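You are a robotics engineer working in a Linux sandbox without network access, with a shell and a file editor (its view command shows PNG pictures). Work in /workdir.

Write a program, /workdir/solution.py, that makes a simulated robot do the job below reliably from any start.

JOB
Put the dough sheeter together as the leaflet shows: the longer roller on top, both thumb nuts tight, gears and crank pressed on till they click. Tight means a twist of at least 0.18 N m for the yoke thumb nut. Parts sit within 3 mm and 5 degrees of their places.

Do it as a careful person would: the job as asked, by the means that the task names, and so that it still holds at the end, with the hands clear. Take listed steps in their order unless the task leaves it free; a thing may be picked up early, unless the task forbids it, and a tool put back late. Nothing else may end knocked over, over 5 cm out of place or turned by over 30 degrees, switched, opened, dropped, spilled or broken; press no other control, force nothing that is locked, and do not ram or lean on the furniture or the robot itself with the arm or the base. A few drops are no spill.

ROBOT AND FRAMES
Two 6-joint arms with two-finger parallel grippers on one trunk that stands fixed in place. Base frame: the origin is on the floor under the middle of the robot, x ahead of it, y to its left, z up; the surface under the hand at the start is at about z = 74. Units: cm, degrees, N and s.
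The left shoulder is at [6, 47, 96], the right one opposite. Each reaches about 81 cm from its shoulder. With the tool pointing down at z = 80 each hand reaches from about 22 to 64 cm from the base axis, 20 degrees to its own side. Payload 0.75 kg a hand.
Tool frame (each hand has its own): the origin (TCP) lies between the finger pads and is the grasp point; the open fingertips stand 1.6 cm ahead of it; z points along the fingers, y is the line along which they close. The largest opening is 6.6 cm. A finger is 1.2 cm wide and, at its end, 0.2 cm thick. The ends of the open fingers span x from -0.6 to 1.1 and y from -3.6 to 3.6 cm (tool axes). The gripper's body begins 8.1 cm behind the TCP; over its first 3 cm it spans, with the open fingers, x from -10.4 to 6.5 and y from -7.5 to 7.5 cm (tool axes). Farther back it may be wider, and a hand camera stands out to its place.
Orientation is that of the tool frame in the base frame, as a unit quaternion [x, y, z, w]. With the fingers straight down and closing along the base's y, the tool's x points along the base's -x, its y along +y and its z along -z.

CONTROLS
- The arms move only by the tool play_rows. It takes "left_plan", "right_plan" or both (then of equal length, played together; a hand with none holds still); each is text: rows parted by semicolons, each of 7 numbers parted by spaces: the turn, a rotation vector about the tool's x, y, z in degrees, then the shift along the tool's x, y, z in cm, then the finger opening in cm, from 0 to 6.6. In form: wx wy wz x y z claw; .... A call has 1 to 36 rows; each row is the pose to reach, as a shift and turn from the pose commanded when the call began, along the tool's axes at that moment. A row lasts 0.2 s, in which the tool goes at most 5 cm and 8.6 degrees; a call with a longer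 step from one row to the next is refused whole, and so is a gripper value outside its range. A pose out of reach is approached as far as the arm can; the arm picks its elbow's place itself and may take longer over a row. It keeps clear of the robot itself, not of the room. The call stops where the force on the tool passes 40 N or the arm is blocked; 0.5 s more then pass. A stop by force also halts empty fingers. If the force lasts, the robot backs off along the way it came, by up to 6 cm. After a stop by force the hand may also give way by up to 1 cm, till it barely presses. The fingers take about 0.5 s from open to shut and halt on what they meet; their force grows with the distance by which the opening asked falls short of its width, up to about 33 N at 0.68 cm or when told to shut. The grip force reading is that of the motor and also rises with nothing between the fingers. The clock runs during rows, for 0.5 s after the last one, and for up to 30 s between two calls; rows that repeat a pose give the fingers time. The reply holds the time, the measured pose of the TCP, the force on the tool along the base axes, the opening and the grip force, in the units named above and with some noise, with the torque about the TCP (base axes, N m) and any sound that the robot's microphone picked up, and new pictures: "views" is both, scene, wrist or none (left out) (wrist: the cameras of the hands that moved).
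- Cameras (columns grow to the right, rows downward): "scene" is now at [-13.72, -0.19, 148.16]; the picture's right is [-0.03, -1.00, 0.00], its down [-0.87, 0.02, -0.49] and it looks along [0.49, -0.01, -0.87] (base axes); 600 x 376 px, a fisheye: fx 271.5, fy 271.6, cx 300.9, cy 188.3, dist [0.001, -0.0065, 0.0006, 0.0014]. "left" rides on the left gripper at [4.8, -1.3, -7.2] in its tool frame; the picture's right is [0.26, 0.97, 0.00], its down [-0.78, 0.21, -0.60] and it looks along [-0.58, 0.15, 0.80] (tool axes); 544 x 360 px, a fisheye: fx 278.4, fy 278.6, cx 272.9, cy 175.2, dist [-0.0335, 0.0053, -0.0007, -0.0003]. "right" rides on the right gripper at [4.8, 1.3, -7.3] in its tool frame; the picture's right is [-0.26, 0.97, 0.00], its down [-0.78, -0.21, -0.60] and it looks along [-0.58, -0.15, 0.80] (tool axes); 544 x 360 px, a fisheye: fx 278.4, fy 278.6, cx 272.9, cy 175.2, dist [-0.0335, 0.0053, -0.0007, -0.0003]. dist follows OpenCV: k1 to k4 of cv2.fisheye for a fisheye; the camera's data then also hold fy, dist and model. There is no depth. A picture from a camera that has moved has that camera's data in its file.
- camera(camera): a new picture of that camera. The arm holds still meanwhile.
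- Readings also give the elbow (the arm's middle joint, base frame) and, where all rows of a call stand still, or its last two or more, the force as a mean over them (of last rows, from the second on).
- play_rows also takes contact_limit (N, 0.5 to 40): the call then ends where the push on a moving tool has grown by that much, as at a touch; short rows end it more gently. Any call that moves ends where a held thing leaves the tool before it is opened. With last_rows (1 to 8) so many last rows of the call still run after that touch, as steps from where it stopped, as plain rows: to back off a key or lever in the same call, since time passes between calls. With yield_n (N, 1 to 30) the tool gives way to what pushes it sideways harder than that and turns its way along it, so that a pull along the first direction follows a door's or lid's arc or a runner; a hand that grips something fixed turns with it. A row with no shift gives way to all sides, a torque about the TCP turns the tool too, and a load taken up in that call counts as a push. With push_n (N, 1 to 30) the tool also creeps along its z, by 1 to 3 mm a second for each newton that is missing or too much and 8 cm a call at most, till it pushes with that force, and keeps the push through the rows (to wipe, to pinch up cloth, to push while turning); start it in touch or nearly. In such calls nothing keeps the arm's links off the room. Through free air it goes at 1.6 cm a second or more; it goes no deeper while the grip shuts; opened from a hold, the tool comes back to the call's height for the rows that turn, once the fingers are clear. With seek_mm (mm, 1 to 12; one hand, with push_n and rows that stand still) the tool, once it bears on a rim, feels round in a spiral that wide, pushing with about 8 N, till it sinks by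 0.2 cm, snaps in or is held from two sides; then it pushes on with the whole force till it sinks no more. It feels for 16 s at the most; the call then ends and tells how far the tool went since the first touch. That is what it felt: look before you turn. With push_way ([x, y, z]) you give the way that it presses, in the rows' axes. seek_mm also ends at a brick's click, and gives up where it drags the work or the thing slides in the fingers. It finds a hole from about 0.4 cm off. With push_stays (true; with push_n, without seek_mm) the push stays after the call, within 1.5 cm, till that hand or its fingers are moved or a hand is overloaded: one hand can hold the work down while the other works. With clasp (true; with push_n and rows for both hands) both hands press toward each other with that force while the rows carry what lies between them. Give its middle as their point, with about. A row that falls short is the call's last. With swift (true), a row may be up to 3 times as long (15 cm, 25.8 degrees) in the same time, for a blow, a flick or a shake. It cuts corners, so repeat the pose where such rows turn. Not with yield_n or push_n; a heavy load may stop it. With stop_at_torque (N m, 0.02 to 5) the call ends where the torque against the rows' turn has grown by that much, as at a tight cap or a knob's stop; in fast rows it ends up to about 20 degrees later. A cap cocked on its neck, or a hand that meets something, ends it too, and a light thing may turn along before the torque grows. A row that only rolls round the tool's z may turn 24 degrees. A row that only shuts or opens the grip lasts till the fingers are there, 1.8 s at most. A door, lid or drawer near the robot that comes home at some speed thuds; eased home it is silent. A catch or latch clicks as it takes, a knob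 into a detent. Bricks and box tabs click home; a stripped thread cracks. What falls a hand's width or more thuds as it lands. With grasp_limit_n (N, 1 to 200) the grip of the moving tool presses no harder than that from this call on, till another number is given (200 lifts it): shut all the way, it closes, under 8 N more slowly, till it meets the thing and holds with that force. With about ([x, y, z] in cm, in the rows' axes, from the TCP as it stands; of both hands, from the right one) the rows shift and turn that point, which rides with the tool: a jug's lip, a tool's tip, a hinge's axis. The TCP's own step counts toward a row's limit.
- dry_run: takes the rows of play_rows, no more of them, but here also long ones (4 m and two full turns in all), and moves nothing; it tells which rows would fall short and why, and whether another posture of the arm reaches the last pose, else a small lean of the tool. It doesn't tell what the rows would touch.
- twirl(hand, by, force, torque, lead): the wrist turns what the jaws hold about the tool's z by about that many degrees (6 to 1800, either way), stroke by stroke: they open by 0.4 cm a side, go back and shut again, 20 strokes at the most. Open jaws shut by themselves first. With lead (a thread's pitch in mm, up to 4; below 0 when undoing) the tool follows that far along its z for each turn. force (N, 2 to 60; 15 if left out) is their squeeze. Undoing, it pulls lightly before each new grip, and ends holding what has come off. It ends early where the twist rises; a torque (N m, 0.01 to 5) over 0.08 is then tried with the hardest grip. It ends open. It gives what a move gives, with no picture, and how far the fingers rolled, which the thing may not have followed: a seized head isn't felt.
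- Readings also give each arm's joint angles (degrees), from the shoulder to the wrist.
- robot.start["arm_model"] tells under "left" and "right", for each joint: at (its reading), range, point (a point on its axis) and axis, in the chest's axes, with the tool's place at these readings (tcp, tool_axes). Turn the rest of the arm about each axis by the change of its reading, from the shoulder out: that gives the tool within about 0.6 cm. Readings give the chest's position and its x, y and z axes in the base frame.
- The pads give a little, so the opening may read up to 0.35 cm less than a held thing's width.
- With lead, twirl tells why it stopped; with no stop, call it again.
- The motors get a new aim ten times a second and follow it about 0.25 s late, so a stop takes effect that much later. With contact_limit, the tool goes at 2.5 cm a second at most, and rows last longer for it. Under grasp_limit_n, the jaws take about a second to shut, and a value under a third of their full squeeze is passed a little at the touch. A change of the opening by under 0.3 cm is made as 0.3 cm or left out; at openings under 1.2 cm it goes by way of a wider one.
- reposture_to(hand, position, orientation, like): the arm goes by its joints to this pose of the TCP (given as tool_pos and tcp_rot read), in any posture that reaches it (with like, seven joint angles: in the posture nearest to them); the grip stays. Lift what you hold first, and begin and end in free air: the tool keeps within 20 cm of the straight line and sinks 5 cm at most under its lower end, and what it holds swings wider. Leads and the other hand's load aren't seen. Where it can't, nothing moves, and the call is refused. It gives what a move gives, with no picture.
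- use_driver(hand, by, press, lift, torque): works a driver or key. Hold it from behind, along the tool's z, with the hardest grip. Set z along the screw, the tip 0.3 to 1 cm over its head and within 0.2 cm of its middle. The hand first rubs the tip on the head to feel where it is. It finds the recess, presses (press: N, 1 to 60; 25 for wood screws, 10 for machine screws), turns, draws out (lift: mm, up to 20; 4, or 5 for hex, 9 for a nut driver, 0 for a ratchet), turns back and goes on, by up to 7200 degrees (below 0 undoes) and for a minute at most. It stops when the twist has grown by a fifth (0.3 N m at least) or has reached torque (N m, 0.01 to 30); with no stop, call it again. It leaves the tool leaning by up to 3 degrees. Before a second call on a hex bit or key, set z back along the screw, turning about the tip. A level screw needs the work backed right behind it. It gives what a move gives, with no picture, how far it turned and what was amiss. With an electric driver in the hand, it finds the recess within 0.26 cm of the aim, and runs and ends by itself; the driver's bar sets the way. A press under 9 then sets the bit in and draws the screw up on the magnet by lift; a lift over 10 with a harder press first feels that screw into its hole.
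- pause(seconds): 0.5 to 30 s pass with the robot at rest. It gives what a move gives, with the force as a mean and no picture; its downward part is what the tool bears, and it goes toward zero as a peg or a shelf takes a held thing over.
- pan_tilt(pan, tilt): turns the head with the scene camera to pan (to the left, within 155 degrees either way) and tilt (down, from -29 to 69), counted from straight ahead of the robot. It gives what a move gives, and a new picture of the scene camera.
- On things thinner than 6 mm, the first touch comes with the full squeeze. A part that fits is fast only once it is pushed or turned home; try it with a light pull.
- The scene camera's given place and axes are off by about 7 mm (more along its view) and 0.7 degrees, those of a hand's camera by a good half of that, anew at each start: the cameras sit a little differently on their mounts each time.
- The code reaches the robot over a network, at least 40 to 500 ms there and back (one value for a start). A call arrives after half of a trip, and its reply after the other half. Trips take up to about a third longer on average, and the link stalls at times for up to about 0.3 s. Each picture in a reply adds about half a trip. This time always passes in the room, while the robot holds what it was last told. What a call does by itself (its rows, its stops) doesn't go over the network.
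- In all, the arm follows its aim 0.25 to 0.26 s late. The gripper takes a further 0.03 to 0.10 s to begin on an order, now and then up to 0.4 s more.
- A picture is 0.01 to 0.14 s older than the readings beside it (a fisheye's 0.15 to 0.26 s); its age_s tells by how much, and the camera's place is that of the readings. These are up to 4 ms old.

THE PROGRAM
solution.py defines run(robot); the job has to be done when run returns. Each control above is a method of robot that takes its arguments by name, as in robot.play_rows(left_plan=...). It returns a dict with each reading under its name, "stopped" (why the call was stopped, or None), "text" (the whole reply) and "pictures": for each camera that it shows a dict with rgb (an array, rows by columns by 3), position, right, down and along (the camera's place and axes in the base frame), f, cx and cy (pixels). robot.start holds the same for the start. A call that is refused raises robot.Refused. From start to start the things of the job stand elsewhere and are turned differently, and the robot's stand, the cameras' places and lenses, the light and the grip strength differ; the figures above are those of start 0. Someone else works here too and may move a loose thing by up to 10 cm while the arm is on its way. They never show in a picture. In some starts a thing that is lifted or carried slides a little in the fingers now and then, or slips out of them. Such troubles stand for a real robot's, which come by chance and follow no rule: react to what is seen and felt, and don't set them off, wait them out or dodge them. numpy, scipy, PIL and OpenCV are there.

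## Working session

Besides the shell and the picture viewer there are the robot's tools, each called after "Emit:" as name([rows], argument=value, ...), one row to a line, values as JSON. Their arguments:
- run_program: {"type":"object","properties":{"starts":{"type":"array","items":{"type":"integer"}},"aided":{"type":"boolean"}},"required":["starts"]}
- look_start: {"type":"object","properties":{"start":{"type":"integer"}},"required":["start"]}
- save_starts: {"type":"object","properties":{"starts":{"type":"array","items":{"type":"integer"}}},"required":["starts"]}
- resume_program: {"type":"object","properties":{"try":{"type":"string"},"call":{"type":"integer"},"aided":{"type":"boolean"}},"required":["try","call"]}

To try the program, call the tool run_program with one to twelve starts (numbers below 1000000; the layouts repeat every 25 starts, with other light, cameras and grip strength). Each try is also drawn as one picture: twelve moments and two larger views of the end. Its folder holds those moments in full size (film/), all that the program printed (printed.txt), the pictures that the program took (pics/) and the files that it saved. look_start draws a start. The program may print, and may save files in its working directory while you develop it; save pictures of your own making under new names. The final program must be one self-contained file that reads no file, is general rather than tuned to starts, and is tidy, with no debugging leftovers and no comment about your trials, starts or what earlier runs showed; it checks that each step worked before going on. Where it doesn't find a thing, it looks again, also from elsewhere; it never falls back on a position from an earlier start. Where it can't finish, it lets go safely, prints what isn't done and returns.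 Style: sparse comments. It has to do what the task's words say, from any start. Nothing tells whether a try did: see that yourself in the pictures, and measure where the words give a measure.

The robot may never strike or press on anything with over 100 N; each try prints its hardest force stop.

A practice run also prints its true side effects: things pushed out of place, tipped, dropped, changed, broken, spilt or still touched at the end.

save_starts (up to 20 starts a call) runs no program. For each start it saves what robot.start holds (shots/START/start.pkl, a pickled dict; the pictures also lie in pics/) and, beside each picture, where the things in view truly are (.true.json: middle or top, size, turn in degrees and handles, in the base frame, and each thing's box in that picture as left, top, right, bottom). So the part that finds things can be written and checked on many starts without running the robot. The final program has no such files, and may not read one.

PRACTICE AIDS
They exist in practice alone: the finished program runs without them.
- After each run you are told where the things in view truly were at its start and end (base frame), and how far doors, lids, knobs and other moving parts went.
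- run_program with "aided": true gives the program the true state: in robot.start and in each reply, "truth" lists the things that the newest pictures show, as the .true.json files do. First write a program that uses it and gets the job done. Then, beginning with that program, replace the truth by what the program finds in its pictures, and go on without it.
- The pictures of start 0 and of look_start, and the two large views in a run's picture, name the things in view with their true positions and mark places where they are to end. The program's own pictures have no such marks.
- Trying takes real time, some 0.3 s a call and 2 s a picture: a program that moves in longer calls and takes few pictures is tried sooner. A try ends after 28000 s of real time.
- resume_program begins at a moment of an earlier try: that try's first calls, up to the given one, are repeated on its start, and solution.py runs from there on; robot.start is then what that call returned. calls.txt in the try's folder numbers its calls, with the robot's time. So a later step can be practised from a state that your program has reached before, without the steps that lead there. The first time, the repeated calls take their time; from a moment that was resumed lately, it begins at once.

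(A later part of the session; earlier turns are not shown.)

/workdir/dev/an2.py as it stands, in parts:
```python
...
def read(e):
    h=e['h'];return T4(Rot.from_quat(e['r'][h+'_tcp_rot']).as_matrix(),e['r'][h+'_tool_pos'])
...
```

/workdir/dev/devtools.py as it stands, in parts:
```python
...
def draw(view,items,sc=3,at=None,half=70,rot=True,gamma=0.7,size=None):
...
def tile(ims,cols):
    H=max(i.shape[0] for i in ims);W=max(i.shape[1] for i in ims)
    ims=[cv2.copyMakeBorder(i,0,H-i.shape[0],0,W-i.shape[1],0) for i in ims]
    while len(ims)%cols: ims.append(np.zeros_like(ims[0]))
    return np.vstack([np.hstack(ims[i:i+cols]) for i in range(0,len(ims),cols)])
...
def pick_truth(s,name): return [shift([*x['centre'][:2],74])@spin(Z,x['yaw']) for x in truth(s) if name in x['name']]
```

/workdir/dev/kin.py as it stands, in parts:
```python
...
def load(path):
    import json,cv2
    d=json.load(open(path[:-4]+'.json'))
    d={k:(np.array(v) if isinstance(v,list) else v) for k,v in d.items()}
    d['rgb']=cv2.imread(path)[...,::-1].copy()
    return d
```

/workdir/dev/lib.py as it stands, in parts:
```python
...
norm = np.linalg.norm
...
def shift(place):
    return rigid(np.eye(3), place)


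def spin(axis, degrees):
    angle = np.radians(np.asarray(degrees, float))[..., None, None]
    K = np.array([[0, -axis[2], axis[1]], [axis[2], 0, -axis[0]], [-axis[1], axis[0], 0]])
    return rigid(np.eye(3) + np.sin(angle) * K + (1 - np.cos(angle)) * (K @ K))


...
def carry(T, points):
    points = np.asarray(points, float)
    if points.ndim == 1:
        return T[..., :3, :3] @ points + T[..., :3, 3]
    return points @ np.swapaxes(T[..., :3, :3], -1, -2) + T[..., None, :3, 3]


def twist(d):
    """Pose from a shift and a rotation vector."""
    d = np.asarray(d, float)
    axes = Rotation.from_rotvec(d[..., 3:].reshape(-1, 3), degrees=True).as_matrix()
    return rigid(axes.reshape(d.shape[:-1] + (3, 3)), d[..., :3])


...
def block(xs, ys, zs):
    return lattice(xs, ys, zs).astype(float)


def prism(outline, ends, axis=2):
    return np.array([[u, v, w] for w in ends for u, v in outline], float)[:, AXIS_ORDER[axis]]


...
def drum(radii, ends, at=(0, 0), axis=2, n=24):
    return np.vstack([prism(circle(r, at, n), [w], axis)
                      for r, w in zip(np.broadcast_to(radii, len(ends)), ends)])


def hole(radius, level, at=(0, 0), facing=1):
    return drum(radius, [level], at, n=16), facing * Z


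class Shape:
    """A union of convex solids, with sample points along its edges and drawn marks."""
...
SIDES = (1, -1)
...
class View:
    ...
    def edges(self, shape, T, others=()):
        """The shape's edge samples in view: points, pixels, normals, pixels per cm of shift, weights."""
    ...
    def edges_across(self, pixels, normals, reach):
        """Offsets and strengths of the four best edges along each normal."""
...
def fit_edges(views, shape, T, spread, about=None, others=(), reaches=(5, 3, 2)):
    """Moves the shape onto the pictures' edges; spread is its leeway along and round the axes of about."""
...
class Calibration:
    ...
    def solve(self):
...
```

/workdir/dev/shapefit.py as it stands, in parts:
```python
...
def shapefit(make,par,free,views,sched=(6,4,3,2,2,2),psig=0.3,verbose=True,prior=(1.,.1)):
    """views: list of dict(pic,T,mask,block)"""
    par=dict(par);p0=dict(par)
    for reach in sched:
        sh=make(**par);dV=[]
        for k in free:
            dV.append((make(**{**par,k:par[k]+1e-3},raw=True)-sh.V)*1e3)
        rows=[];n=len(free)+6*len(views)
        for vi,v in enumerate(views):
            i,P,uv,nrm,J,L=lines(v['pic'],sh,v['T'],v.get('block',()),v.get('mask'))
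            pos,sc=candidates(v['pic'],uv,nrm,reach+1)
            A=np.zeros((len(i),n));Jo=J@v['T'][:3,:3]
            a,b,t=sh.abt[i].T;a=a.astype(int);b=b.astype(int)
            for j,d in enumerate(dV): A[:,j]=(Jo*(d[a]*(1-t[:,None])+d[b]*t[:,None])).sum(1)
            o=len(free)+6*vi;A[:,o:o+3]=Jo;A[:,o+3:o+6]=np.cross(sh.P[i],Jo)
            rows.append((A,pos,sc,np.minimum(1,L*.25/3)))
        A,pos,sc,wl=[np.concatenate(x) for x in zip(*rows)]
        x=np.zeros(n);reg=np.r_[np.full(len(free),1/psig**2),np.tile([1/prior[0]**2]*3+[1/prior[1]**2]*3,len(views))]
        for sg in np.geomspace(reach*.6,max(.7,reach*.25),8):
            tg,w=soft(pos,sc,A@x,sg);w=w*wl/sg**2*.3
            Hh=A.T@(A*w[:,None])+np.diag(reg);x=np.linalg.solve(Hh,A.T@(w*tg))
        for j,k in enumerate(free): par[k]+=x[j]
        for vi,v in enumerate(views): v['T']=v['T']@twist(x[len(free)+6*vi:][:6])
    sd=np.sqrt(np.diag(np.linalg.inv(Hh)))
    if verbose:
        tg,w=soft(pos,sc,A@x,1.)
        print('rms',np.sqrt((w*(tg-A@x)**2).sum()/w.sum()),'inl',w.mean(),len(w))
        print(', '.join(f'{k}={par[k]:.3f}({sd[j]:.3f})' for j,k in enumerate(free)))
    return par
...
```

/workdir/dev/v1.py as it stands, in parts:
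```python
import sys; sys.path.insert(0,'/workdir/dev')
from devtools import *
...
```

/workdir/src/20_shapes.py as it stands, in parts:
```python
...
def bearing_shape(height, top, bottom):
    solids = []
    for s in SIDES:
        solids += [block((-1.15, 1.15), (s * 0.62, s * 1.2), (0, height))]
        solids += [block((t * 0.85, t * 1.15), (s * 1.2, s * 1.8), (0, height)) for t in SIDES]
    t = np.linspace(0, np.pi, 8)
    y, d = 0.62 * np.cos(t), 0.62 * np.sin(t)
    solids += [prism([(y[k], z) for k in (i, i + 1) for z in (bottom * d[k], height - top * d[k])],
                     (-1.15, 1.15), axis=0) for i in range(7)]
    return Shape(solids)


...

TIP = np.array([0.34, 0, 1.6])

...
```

View /workdir/tmp/a.png

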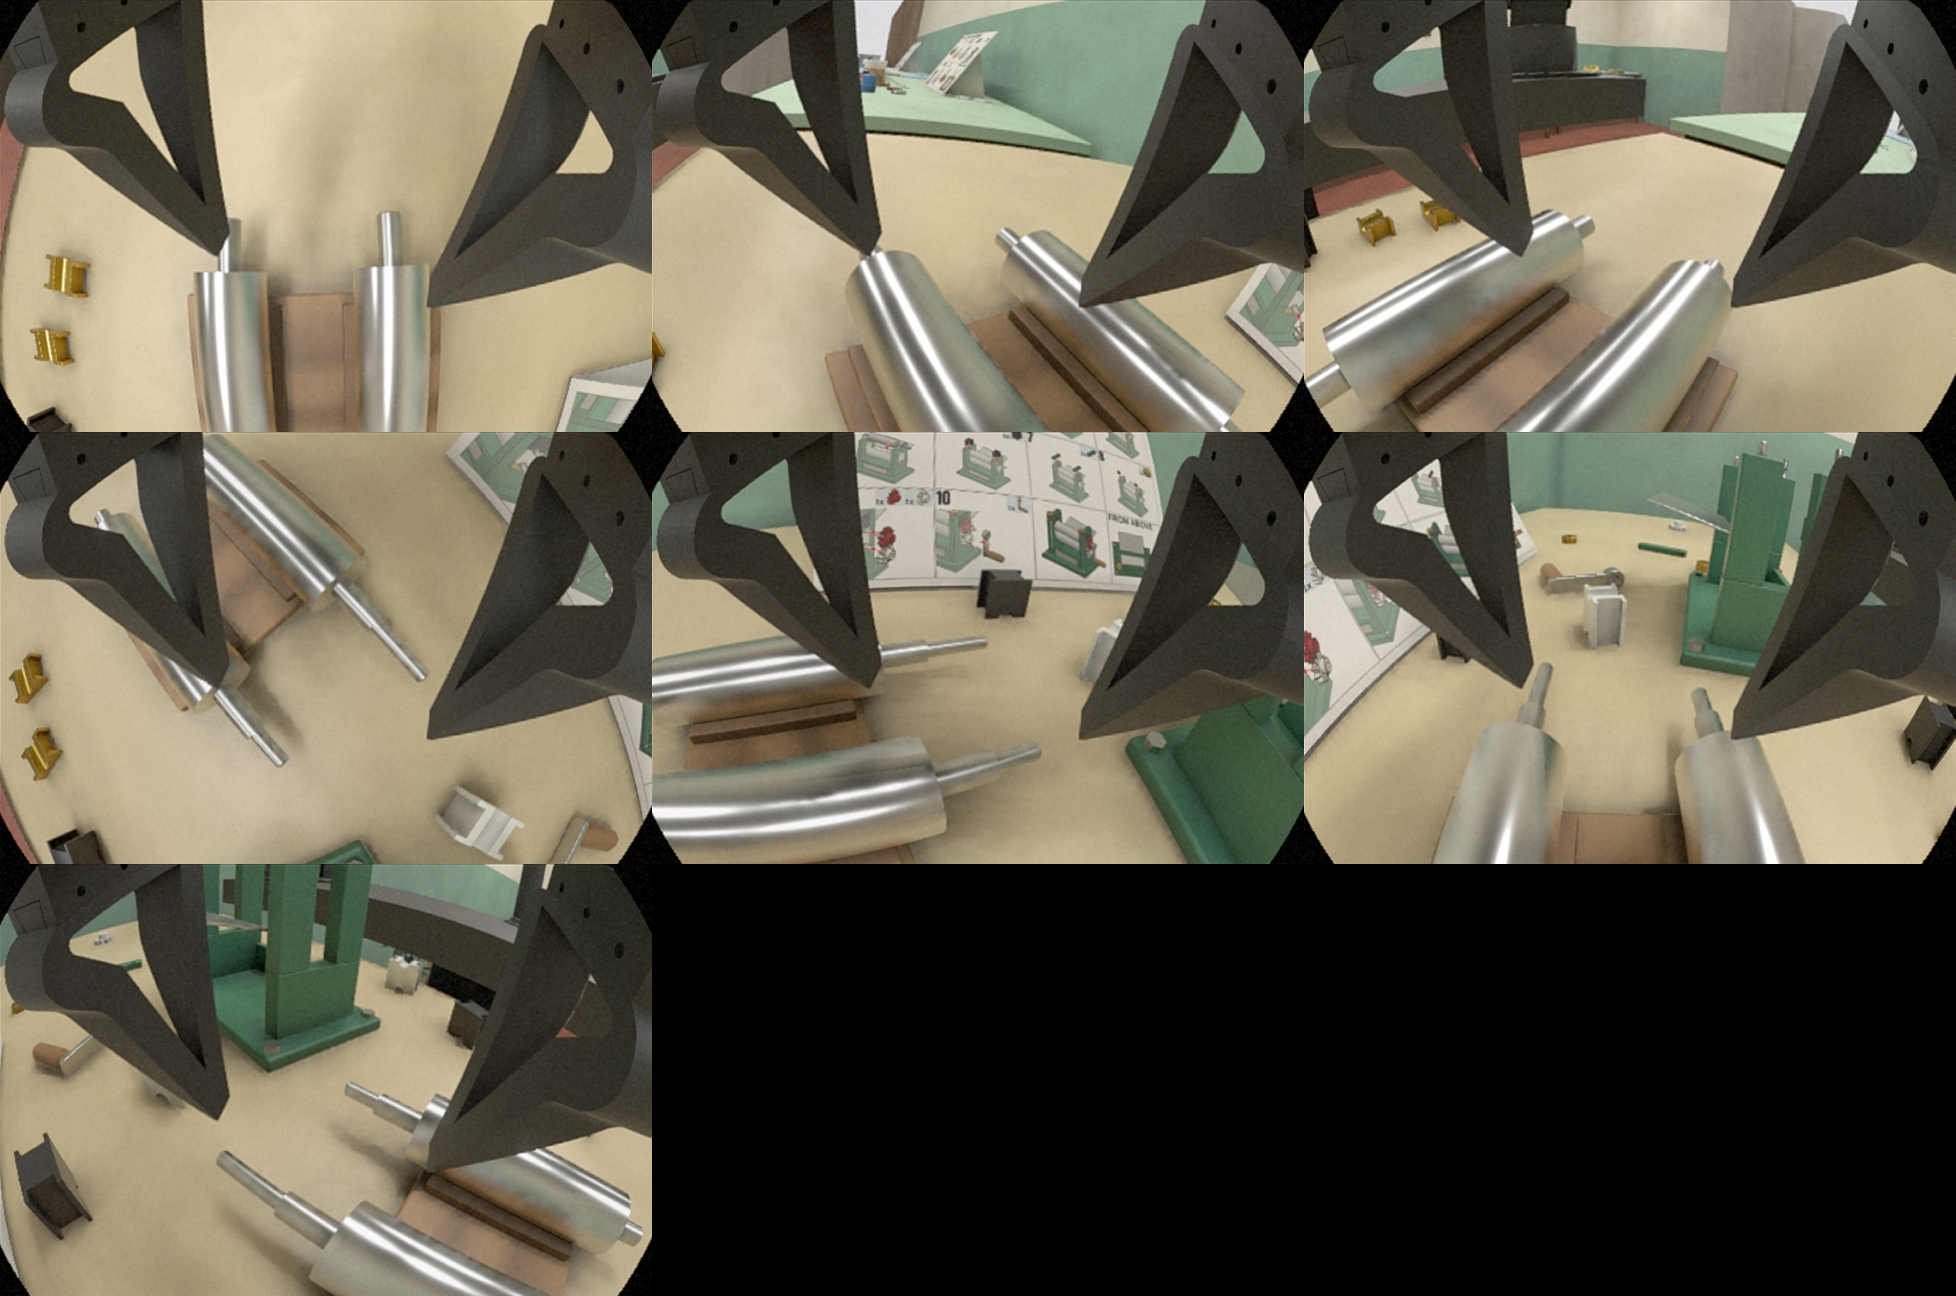

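View /workdir/tmp/b.png

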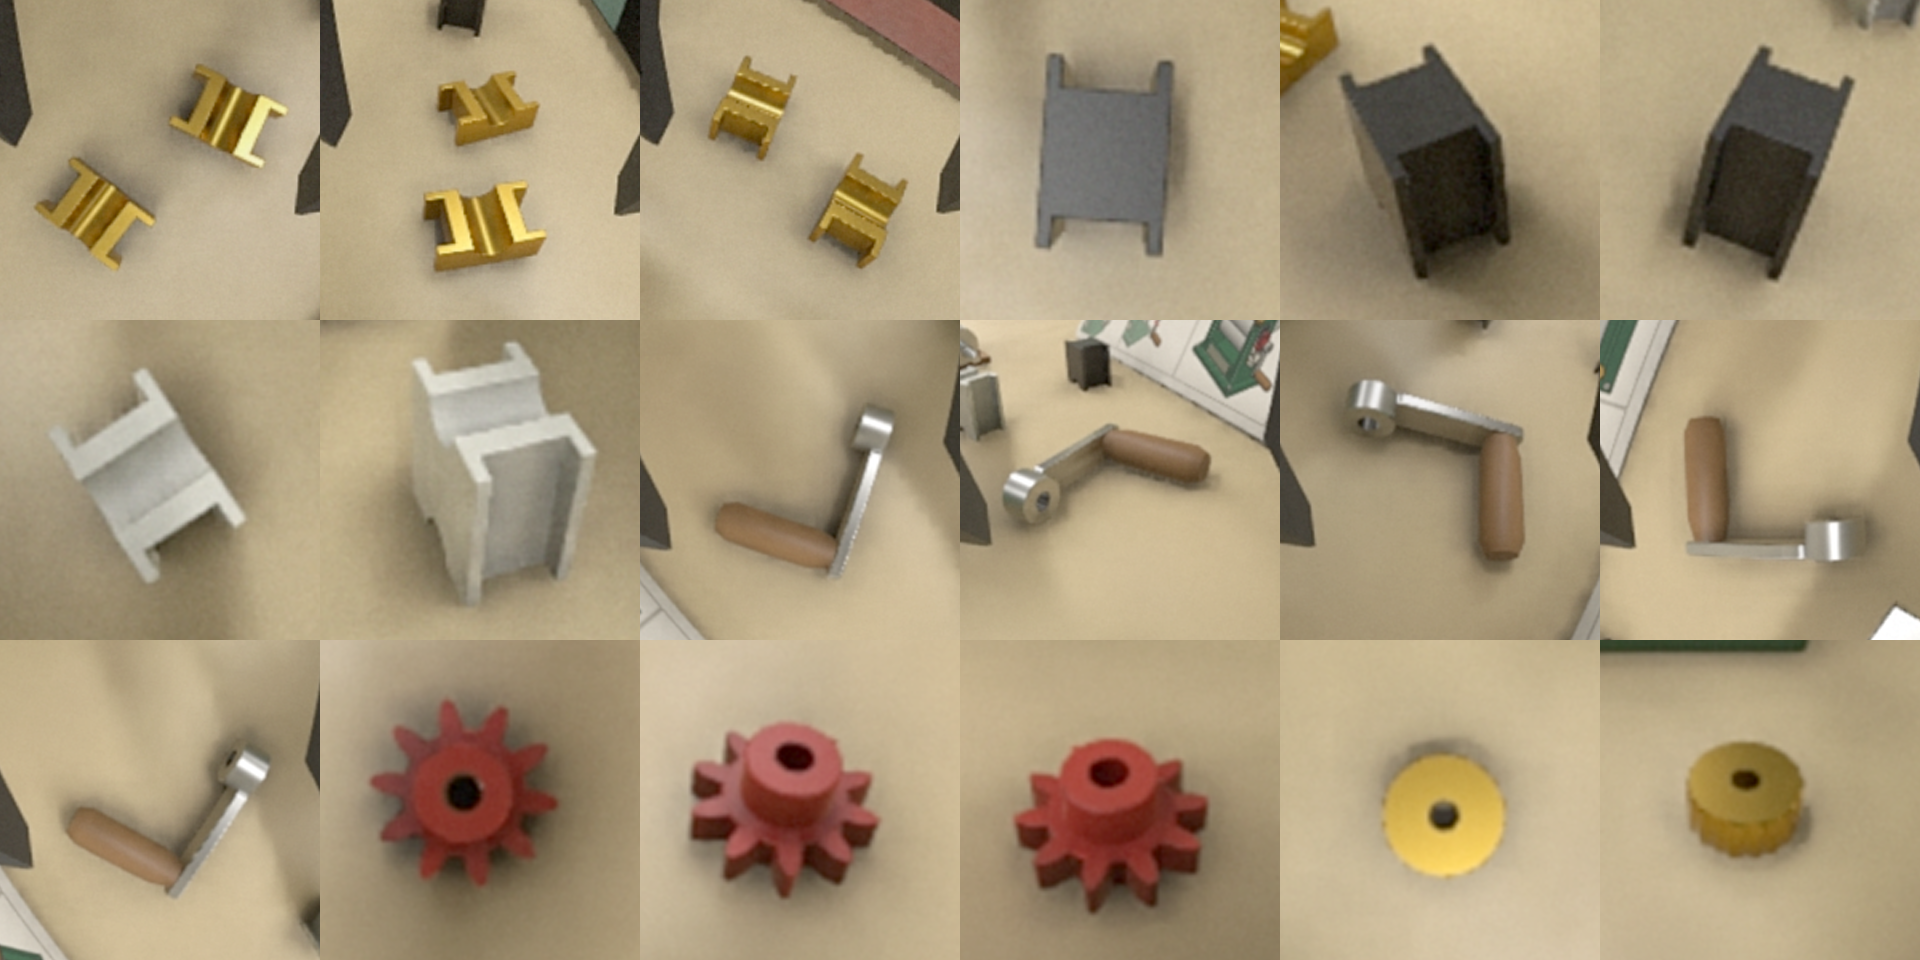

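```bash
cd /workdir && cat > dev/gfit.py <<'E'
import sys; sys.path.insert(0,'/workdir/dev')
from devtools import *
def anchors(sh,solids,marks):
    """for each sample: vertex pair and fraction"""
    groups=list(solids)+[m[0] for m in marks];V=np.vstack(groups);pairs=[];o=0
    for g in groups:
        i,j=np.triu_indices(len(g),1);pairs.append(np.c_[i,j]+o);o+=len(g)
    pairs=np.vstack(pairs);A=V[pairs[:,0]];D=V[pairs[:,1]]-A;L=norm(D,axis=1);ok=L>1e-6;pairs,A,D,L=pairs[ok],A[ok],D[ok],L[ok];U=D/L[:,None]
    out=[]
    for p,u in zip(sh.points,sh.along):
        c=np.flatnonzero(np.abs(U@u)>0.99999);t=((p-A[c])*U[c]).sum(1)/L[c]
        e=norm(A[c]+D[c]*np.clip(t,0,1)[:,None]-p,axis=1)+1e-7*L[c];k=e.argmin();out.append((*pairs[c[k]],t[k]))
    out=np.array(out);return out[:,0].astype(int),out[:,1].astype(int),out[:,2]
def gfit(models,par,free,sig,sched=(8,6,4,3,2,2),step=.2):
    """models: list of (fn(par)->(solids,marks,T), views). view jitter included through par keys"""
    par=dict(par);p0=dict(par)
    for reach in sched:
        rows=[];built=[]
        for fn,views in models:
            S,M,T=fn(par);built.append((Shape(S,M,step=step),T,S,M))
        allv=[]
        for _,views in models: allv+=[v for v in views if v not in allv]
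        n=len(free)+3*len(allv)
        for mi,((fn,views),(sh,T,S,M)) in enumerate(zip(models,built)):
            a,b,t=anchors(sh,S,M);P0=carry(T,sh.points);dP=[]
            for k in free:
                S2,M2,T2=fn({**par,k:par[k]+1e-4});V=carry(T2,np.vstack(list(S2)+[m[0] for m in M2]))
                dP.append((V[a]*(1-t[:,None])+V[b]*t[:,None]-P0)*1e4)
            dP=np.array(dP)
            from scipy.spatial import cKDTree
            tree=cKDTree(P0)
            for v in views:
                pts,pix,nrm,rate,wt=v.edges(sh,T,[bb[:2] for j,bb in enumerate(built) if j!=mi])
                if not len(pts): continue
                i=tree.query(pts)[1];A=np.zeros((len(i),n));A[:,:len(free)]=np.einsum('knc,nc->nk',dP[:,i],rate)
                o=len(free)+3*allv.index(v);A[:,o:o+3]=-rate
                rows.append((A,wt,*v.edges_across(pix,nrm,reach+1)))
        A,wt,off,st=map(np.concatenate,zip(*rows))
        reg=np.r_[[1/sig(k)**2 for k in free],np.full(n-len(free),1/0.03**2)];back=np.r_[[p0[k]-par[k] for k in free],np.zeros(n-len(free))]
        x=np.zeros(n)
        for width in np.geomspace(.6*reach,max(.7,.25*reach),8):
            share=st*np.exp(-.5*((off-(A@x)[:,None])/width)**2);tot=share.sum(1);tg=(share*off).sum(1)/(tot+1e-9);w=wt*tot/(tot+.25)
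            Wt=A.T*(.3*w/width**2);H=Wt@A+np.diag(reg);x=np.linalg.solve(H,Wt@tg+reg*back)
        for j,k in enumerate(free): par[k]+=x[j]
    sd=np.sqrt(np.diag(np.linalg.inv(H)))
    print('q',(w.sum()/wt.sum()).round(2),', '.join(f'{k}={par[k]:.3f}({sd[j]:.3f})' for j,k in enumerate(free)))
    return par
E
cat > dev/v2.py <<'E'
from gfit import *
shots=pickle.load(open('/workdir/runs/013_start0/shots.pkl','rb'))
V=lambda n:[v for k,v in shots if k==n]
def crank(p):
    S=[drum(p['rh'],(0,p['hh'])),block((0.8,p['al']),(-p['aw'],p['aw']),(p['a0'],p['a1'])),
       drum((p['r0'],p['r1'],p['r1'],p['r2']),(p['a1'],p['z1'],p['z2'],p['z3']),(p['hx'],0))]
    M=[hole(p['b1'],p['hh']),hole(p['b0'],0,facing=-1)]
    return S,M,shift([p['x'],p['y'],p['z']])@spin(Z,p['yaw'])@spin(X,-90)@twist([0,0,0,p['tx'],0,p['tz']])
par=dict(rh=1.03,hh=1.4,al=7,aw=.6,a0=0,a1=.45,r0=.6,r1=.8,r2=.55,z1=1.3,z2=5.3,z3=6,hx=6.2,b1=.41,b0=.41,x=0,y=0,z=75.03,yaw=36,tx=0,tz=0)
best=None
vs=V('crank')
for yaw in (36,216):
  for flip in (0,180):
    T=shift([57.7,-8.6,75.03])@spin(Z,yaw)@spin(X,-90+flip)@shift([-3,0,-3])
    S,M,_=crank(par);sh=Shape(S,M)
    f=fit_edges(vs,sh,T,[.5,.5,.5,3,3,3],reaches=(8,5,3,2));print(yaw,flip,f.quality)
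    if best is None or f.quality>best.quality: best=f
B=best.pose;print(B)
def fn(p):
    S,M,_=crank(p);return S,M,B@twist([p[f'#{i}'] for i in range(6)])
par.update({f'#{i}':0. for i in range(6)})
free=[k for k in par if k not in('x','y','z','yaw','tx','tz')]
par=gfit([(fn,vs)],par,free,lambda k:3 if k in('#3','#4','#5') else .3)
S,M,T=fn(par);print(T);sh=Shape(S,M)
cv2.imwrite('/workdir/tmp/a.png',tile([draw(v,[(sh,T)],at=[57.7,-8.6,75],half=80,size=560) for v in vs[:5]],3))
for name,h,top,bot in (('brass',1.4,1,0),('black',3.4,0,1),('white',3.7,1,1)):
    T0=pick_truth(0,name);T0=T0[:2] if name=='brass' else T0[:1]
    def mk(j):
        def fn(p):
            so=[]
            for s in SIDES:
                so+=[block((-p['w'],p['w']),(s*p['r'],s*p['b']),(0,p['h']))]
                so+=[block((t*p['f'],t*p['w']),(s*p['b'],s*p['l']),(0,p['h'])) for t in SIDES]
            t=np.linspace(0,np.pi,8);y,d=p['r']*np.cos(t),p['r']*np.sin(t)
            so+=[prism([(y[k],z) for k in (i,i+1) for z in (bot*d[k],p['h']-top*d[k])],(-p['w'],p['w']),axis=0) for i in range(7)]
            return so,[],shift([p[f'x{j}'],p[f'y{j}'],p['z']])@T0[j]@spin(Z,p[f'a{j}'])
        return fn
    p=dict(w=1.15,r=.62,b=1.2,h=h,f=.85,l=1.8,z=0,**{f'{c}{j}':0. for c in 'xya' for j in range(len(T0))})
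    gfit([(mk(j),V(name)) for j in range(len(T0))],p,list(p),lambda k:2 if k[0]=='a' else .2,sched=(5,3,2,2))
E
python dev/v2.py
```

```text
36 0 0.28349271916868446
36 180 0.6092021703085395
216 0 0.3231785685208951
216 180 0.16931793328506808
[[ 0.82  0.01  0.58 53.24]
 [ 0.58  0.01 -0.82 -7.97]
 [-0.02  1.   -0.   75.18]
 [ 0.    0.    0.    1.  ]]
q 0.64 rh=1.080(0.013), hh=1.377(0.024), al=6.917(0.046), aw=0.757(0.017), a0=-0.019(0.027), a1=0.504(0.026), r0=0.688(0.035), r1=0.939(0.008), r2=0.663(0.031), z1=1.496(0.128), z2=5.351(0.091), z3=5.991(0.035), hx=6.041(0.023), b1=0.414(0.029), b0=0.410(0.300), #0=0.042(0.022), #1=-0.115(0.040), #2=-0.007(0.029), #3=-1.006(0.327), #4=-0.075(0.196), #5=-0.336(0.292)
[[ 0.82  0.01  0.58 53.27]
 [ 0.58  0.02 -0.82 -7.94]
 [-0.02  1.    0.01 75.06]
 [ 0.    0.    0.    1.  ]]
q 0.59 w=1.161(0.007), r=0.662(0.005), b=1.177(0.009), h=1.327(0.025), f=0.880(0.009), l=1.789(0.012), z=-0.007(0.050), x0=-0.200(0.021), x1=-0.184(0.023), y0=0.148(0.019), y1=0.161(0.026), a0=-0.243(0.220), a1=-0.315(0.264)
q 0.69 w=1.161(0.007), r=0.621(0.164), b=1.204(0.013), h=3.371(0.036), f=0.873(0.008), l=1.781(0.022), z=-0.014(0.044), x0=-0.251(0.019), y0=0.129(0.022), a0=-0.220(0.229)
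q 0.56 w=1.157(0.009), r=0.648(0.009), b=1.207(0.014), h=3.735(0.046), f=0.869(0.010), l=1.802(0.021), z=0.032(0.068), x0=-0.251(0.022), y0=0.081(0.030), a0=-0.152(0.259)
```

View /workdir/tmp/a.png

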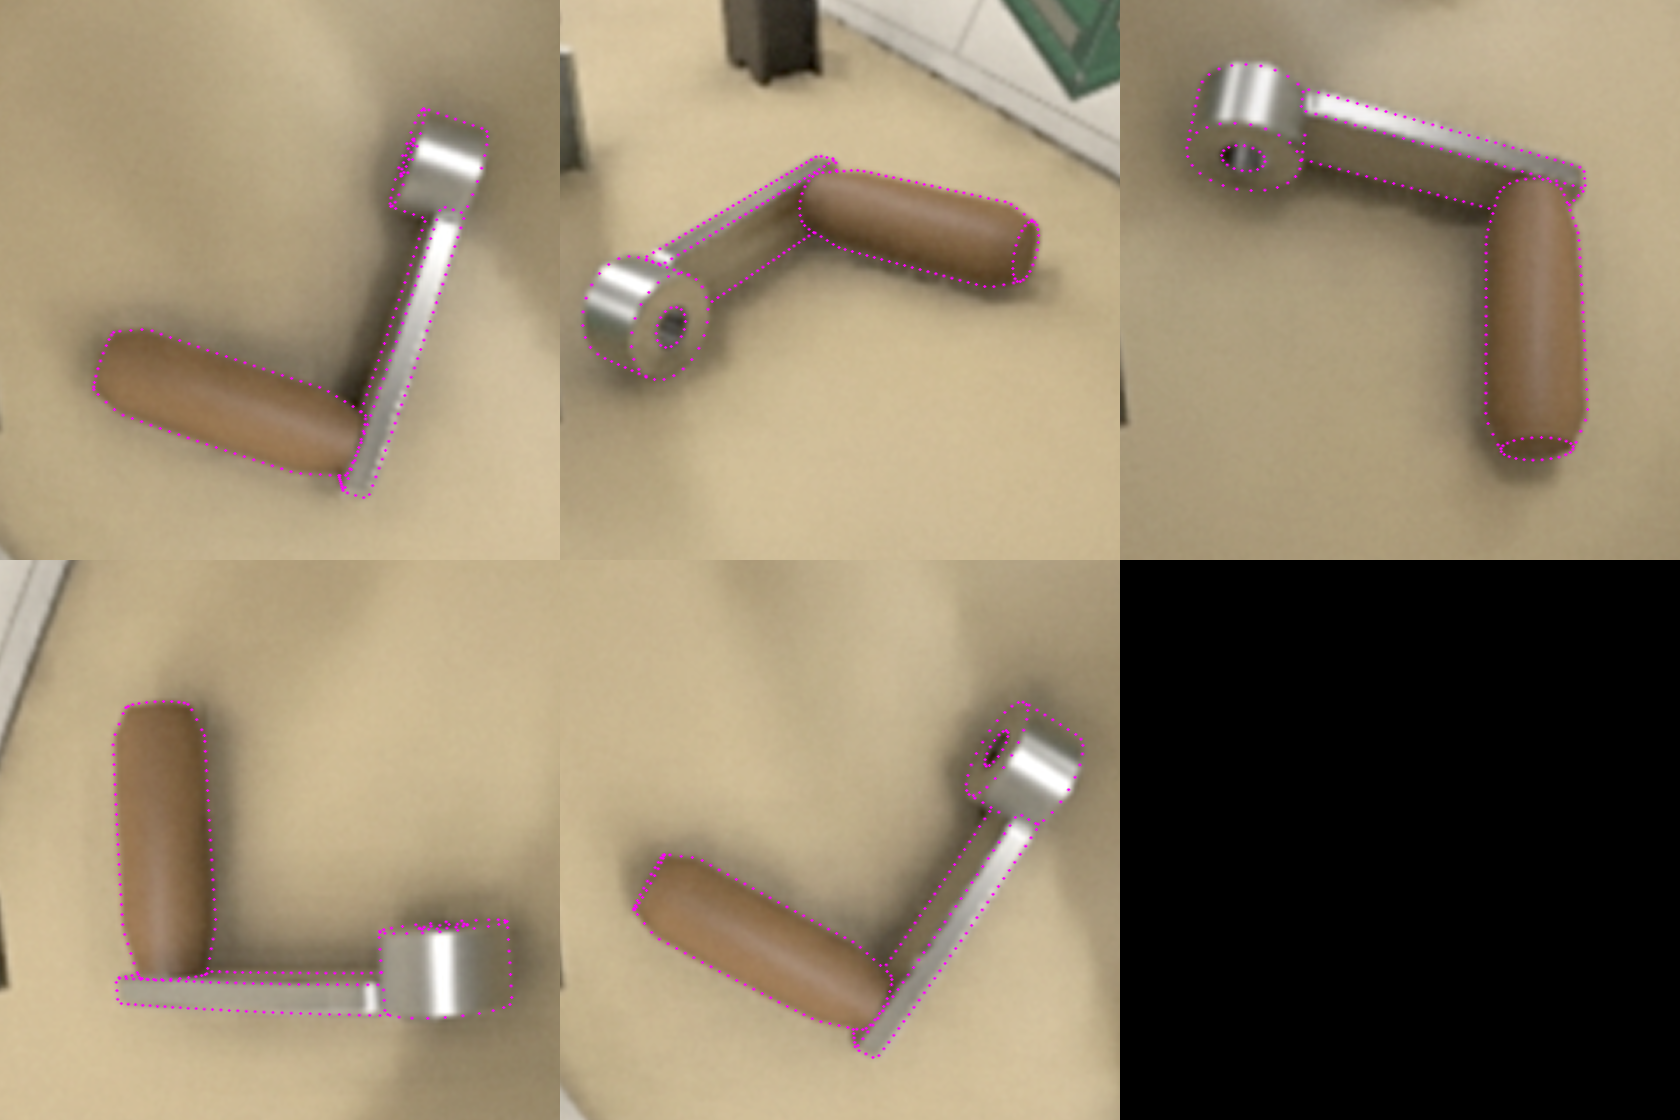

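```bash
cd /workdir && cat > dev/v3.py <<'E'
from gfit import *
shots=pickle.load(open('/workdir/runs/013_start0/shots.pkl','rb'))
vs=[v for k,v in shots if k=='roller']
base=shift([46.4-.23,22.5+.13,74])@spin(Z,13)
def rest(p):
    S=[block((-p['rx'],p['rx']),(-p['ry'],p['ry']),(0,p['t']))]
    for s in SIDES:
        for c in ('i','o'):
            S.append(block((s*(p[c]-p['rw']),s*(p[c]+p['rw'])),(-p['rl'],p['rl']),(p['t'],p['rt'])))
    return S,[],base@shift([p['#x'],p['#y'],0])@spin(Z,p['#a'])
def roller(k,x):
    def fn(p):
        S=[drum(p['R'],(-p['B'],p['B'])),drum(p['J'],(p['B'],p['j1'])),drum(p['J'],(-p['j0'],-p['B'])),drum((p['s'],p['s'],p['s']-.08),(p['j1'],p[k+'e']-.12,p[k+'e']))]
        return S,[],base@shift([x+p[k+'x'],p[k+'y'],2.6+p[k+'z']])@spin(Z,p[k+'a'])@spin(X,90)
    return fn
p=dict(rx=7,ry=5,t=.8,i=2.1,o=5.7,rw=.35,rl=4.3,rt=1.5,R=1.8,B=6,J=.6,j1=8.8,j0=8.8,s=.4,le=10.7,ue=12.2,**{k:0. for k in '#x #y #a lx ly lz la ux uy uz ua'.split()})
ms=[(rest,vs),(roller('l',-3.9),vs),(roller('u',3.9),vs)]
p=gfit(ms,p,list(p),lambda k:1 if k.endswith('a') else .4,sched=(10,8,6,4,3,2,2),step=.3)
it=[(Shape(*f(p)[:2],step=.3),f(p)[2]) for f,_ in ms]
cv2.imwrite('/workdir/tmp/a.png',tile([draw(v,[(s,T,(255,0,255),[x for x in it if x[0] is not s]) for s,T in it],sc=1.7) for v in (vs[0],vs[2],vs[4],vs[6])],2))
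E
python dev/v3.py
```

```text
q 0.62 rx=6.982(0.013), ry=4.931(0.013), t=0.817(0.024), i=1.947(0.227), o=5.539(0.227), rw=0.375(0.227), rl=4.522(0.017), rt=2.191(0.022), R=1.804(0.005), B=6.225(0.012), J=0.593(0.006), j1=8.818(0.023), j0=8.737(0.029), s=0.393(0.007), le=10.831(0.026), ue=12.384(0.028), #x=0.034(0.012), #y=-0.071(0.015), #a=-0.541(0.082), lx=0.055(0.014), ly=0.050(0.015), lz=-0.029(0.021), la=-0.380(0.059), ux=0.008(0.014), uy=0.041(0.015), uz=-0.010(0.021), ua=-0.422(0.050)
```

View /workdir/tmp/a.png

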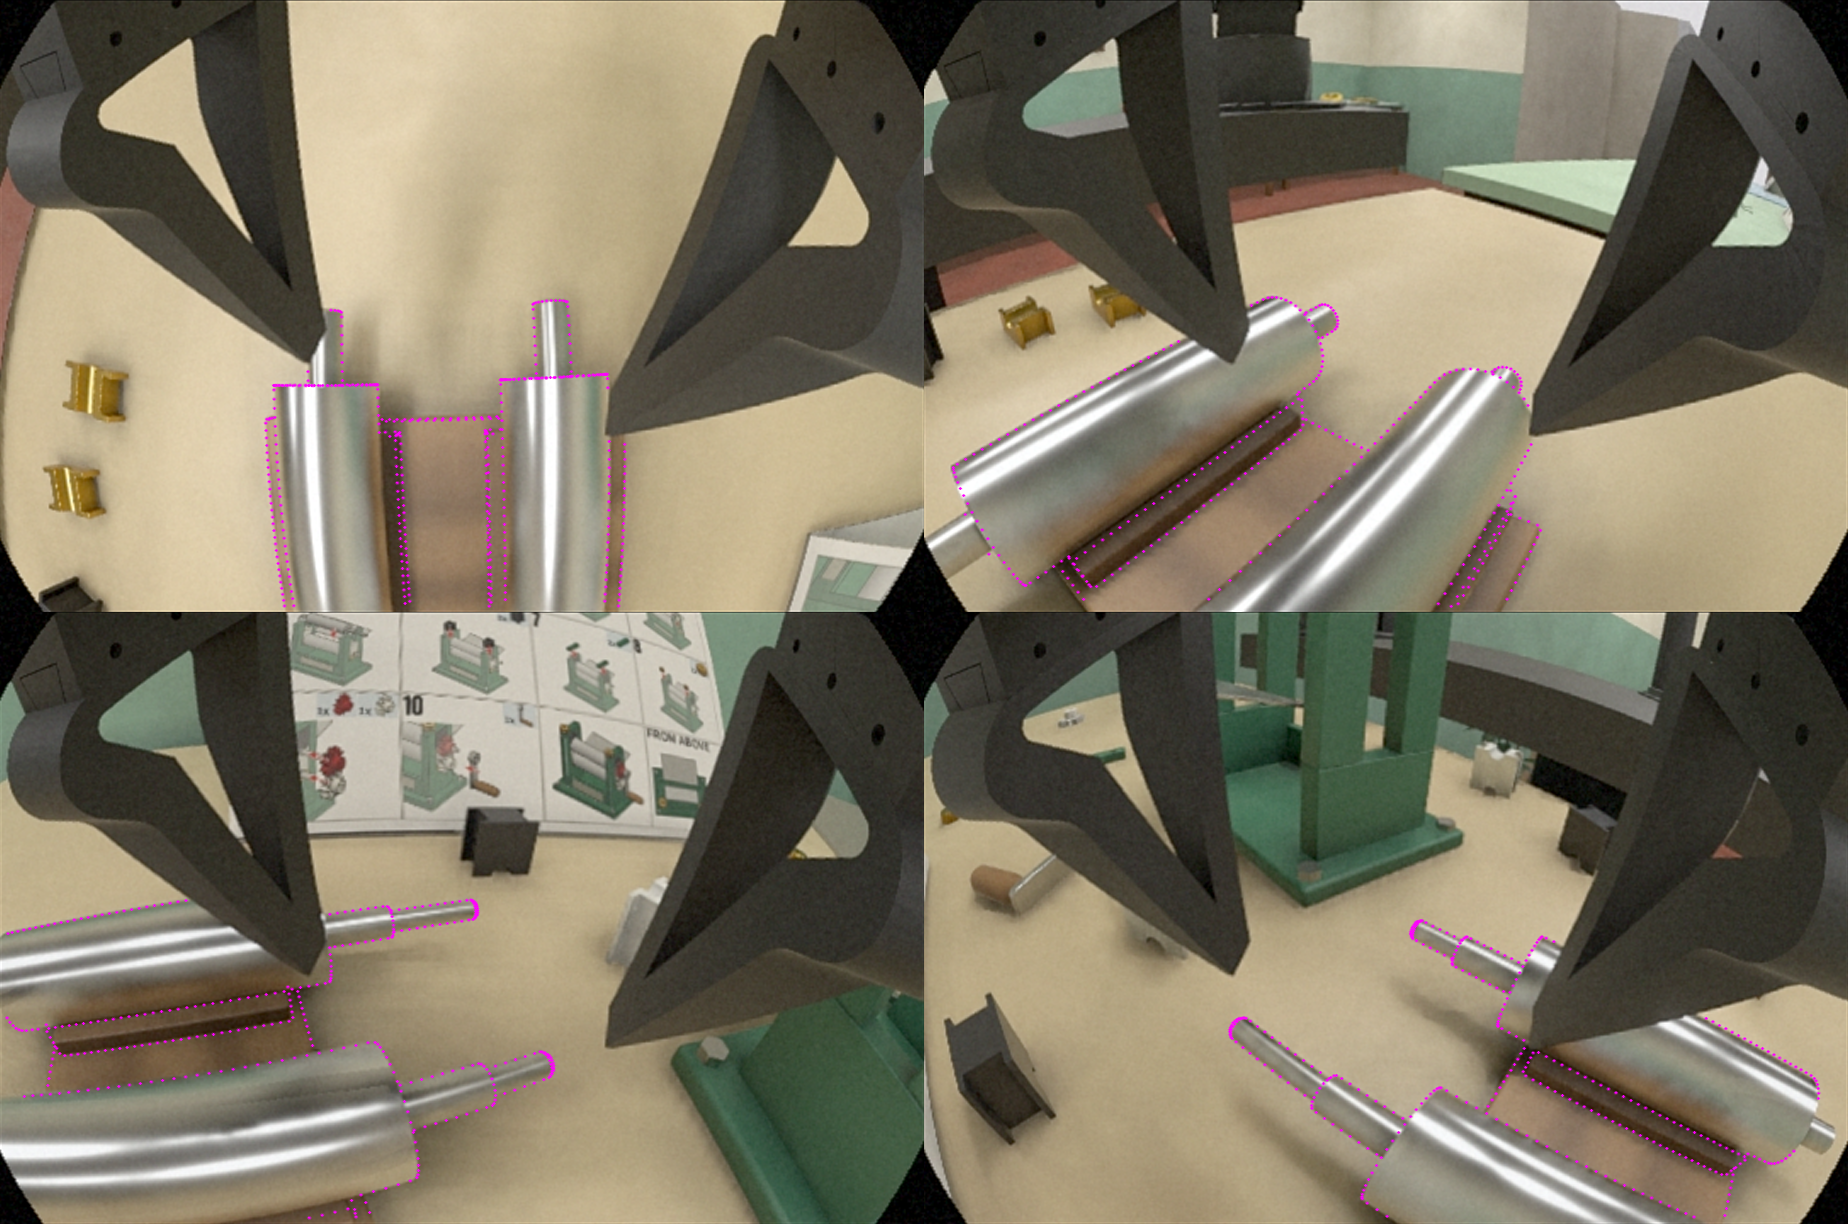

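```bash
cd /workdir
python - <<'E'
import re
s=open('/workdir/src/20_shapes.py').read()
s=s.replace("""        solids += [block((-1.15, 1.15), (s * 0.62, s * 1.2), (0, height))]
        solids += [block((t * 0.85, t * 1.15), (s * 1.2, s * 1.8), (0, height)) for t in SIDES]
    t = np.linspace(0, np.pi, 8)
    y, d = 0.62 * np.cos(t), 0.62 * np.sin(t)""","""        solids += [block((-1.15, 1.15), (s * 0.65, s * 1.2), (0, height))]
        solids += [block((t * 0.87, t * 1.15), (s * 1.2, s * 1.8), (0, height)) for t in SIDES]
    t = np.linspace(0, np.pi, 8)
    y, d = 0.65 * np.cos(t), 0.65 * np.sin(t)""")
s=s.replace("""TIP = np.array""","""BARREL, JOURNAL = 6.2, 8.75


def roller_shape(end):
    return Shape([drum(1.8, (-BARREL, BARREL)), drum(0.6, (BARREL, JOURNAL), n=16), drum(0.6, (-JOURNAL, -BARREL), n=16),
                  drum(0.39, (JOURNAL, end), n=16)], step=0.25)


def rest_shape():
    rails = [block((s * x - 0.35, s * x + 0.35), (-4.5, 4.5), (0.8, 1.5)) for s in SIDES for x in (2.1, 5.7)]
    return Shape([block((-7, 7), (-4.95, 4.95), (0, 0.8))] + rails, step=0.4)


def crank_shape():
    return Shape([drum(1.06, (0, 1.4)), block((0.7, 6.88), (-0.75, 0.75), (0, 0.5)),
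                  drum((0.68, 0.94, 0.94, 0.66), (0.5, 1.5, 5.35, 6), (6, 0))], [hole(0.41, 1.4), hole(0.41, 0, facing=-1)])


TIP = np.array""",1)
open('/workdir/src/20_shapes.py','w').write(s)
E
python - <<'E'
import pickle,numpy as np,json,glob
np.set_printoptions(precision=1,suppress=True,linewidth=200)
L=pickle.load(open('/workdir/tmp/layouts.pkl','rb'))
for s in range(25):
    F,th=L[s];f=F[:2,3]
    d=[min(np.hypot(f[0]-2.7-6,f[1]+k*7.4-a) for a in (47,-47)) for k in (1,-1)]
    lf=[t for t in th if 'leaf' in t['name']]
    cr=[t for t in th if 'crank' in t['name']]
    print(s,f,np.array(d),'R->gear',np.hypot(f[0]-6,f[1]-9+47).round(1),len(th),[(np.array(t['centre'][:2])-f,t['yaw']) for t in lf],[(t['centre'][:2],t['yaw']) for t in cr])
E
```

```text
0 [40.5 -4.4] [54.3 47.4] R->gear 48.2 16 [] [([57.7, -8.6], 36.0)]
1 [56.8 -4. ] [64.9 59.8] R->gear 61.1 14 [] [([63.8, -25.6], 41.0)]
2 [39.4 -1.6] [51.4 48.9] R->gear 49.4 16 [] [([44.0, -21.3], 130.0)]
3 [51.8  1.2] [57.7 59.3] R->gear 60.3 15 [] [([46.9, -45.2], 175.0)]
4 [50.8 -4.7] [61.1 54.7] R->gear 55.8 14 [] [([75.5, -40.3], -74.0)]
5 [ 46.2 -11.5] [57.  46.8] R->gear 48.1 15 [] [([60.7, -17.8], -121.0)]
6 [39.9 11.7] [41.9 52.9] R->gear 60.2 16 [] [([41.0, -8.4], 49.0)]
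7 [39.1 18. ] [37.3 47.5] R->gear 65.0 14 [] [([50.3, -13.0], 115.0)]
8 [45.   0.5] [53.3 54.1] R->gear 54.8 15 [] [([35.9, -44.1], -135.0)]
9 [39.9 -0.8] [51.1 49.8] R->gear 50.3 16 [] [([33.5, -25.1], -95.0)]
10 [45.5  5.6] [50.1 58.3] R->gear 58.8 15 [] [([46.5, -13.6], -9.0)]
11 [34.4  5.8] [42.5 52.2] R->gear 52.2 16 [] [([34.3, -15.5], 53.0)]
12 [40.4 -4.3] [54.2 47.4] R->gear 48.2 16 [] [([44.8, -23.7], -179.0)]
13 [50.1  1.1] [56.5 58.1] R->gear 59.0 16 [] [([59.3, -32.4], -169.0)]
14 [45.2  4.4] [50.7 57.1] R->gear 57.7 15 [] [([50.7, -29.1], 10.0)]
15 [38.2  1.1] [48.5 50.2] R->gear 50.6 16 [] [([64.9, -25.0], 39.0)]
16 [45.3  5.3] [50.2 57.9] R->gear 58.5 15 [] [([33.4, -17.8], -145.0)]
17 [ 39.1 -11.4] [52.6 41.4] R->gear 42.4 16 [] [([33.8, -39.1], -63.0)]
18 [ 49.9 -10.3] [60.4 50.6] R->gear 51.9 14 [] []
19 [ 39.5 -11.1] [53.1 42. ] R->gear 43.0 16 [] [([65.2, -49.3], -1.0)]
20 [39.7  0. ] [50.3 50.3] R->gear 50.8 16 [] [([45.5, -32.0], -68.0)]
21 [ 40.2 -19.4] [47.2 37.5] R->gear 39.0 16 [(array([37.1,  5.1]), -102.0)] [([51.9, -60.3], 49.0)]
22 [38.6 -0. ] [49.6 49.6] R->gear 50.1 15 [] [([42.3, -39.5], -108.0)]
23 [ 45.6 -15.5] [53.6 44.1] R->gear 45.5 16 [] [([30.0, -46.5], 170.0)]
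24 [38.5  9.3] [42.5 54. ] R->gear 57.4 16 [(array([35.8, -7.1]), -99.0)] [([43.2, -31.6], -115.0)]
```

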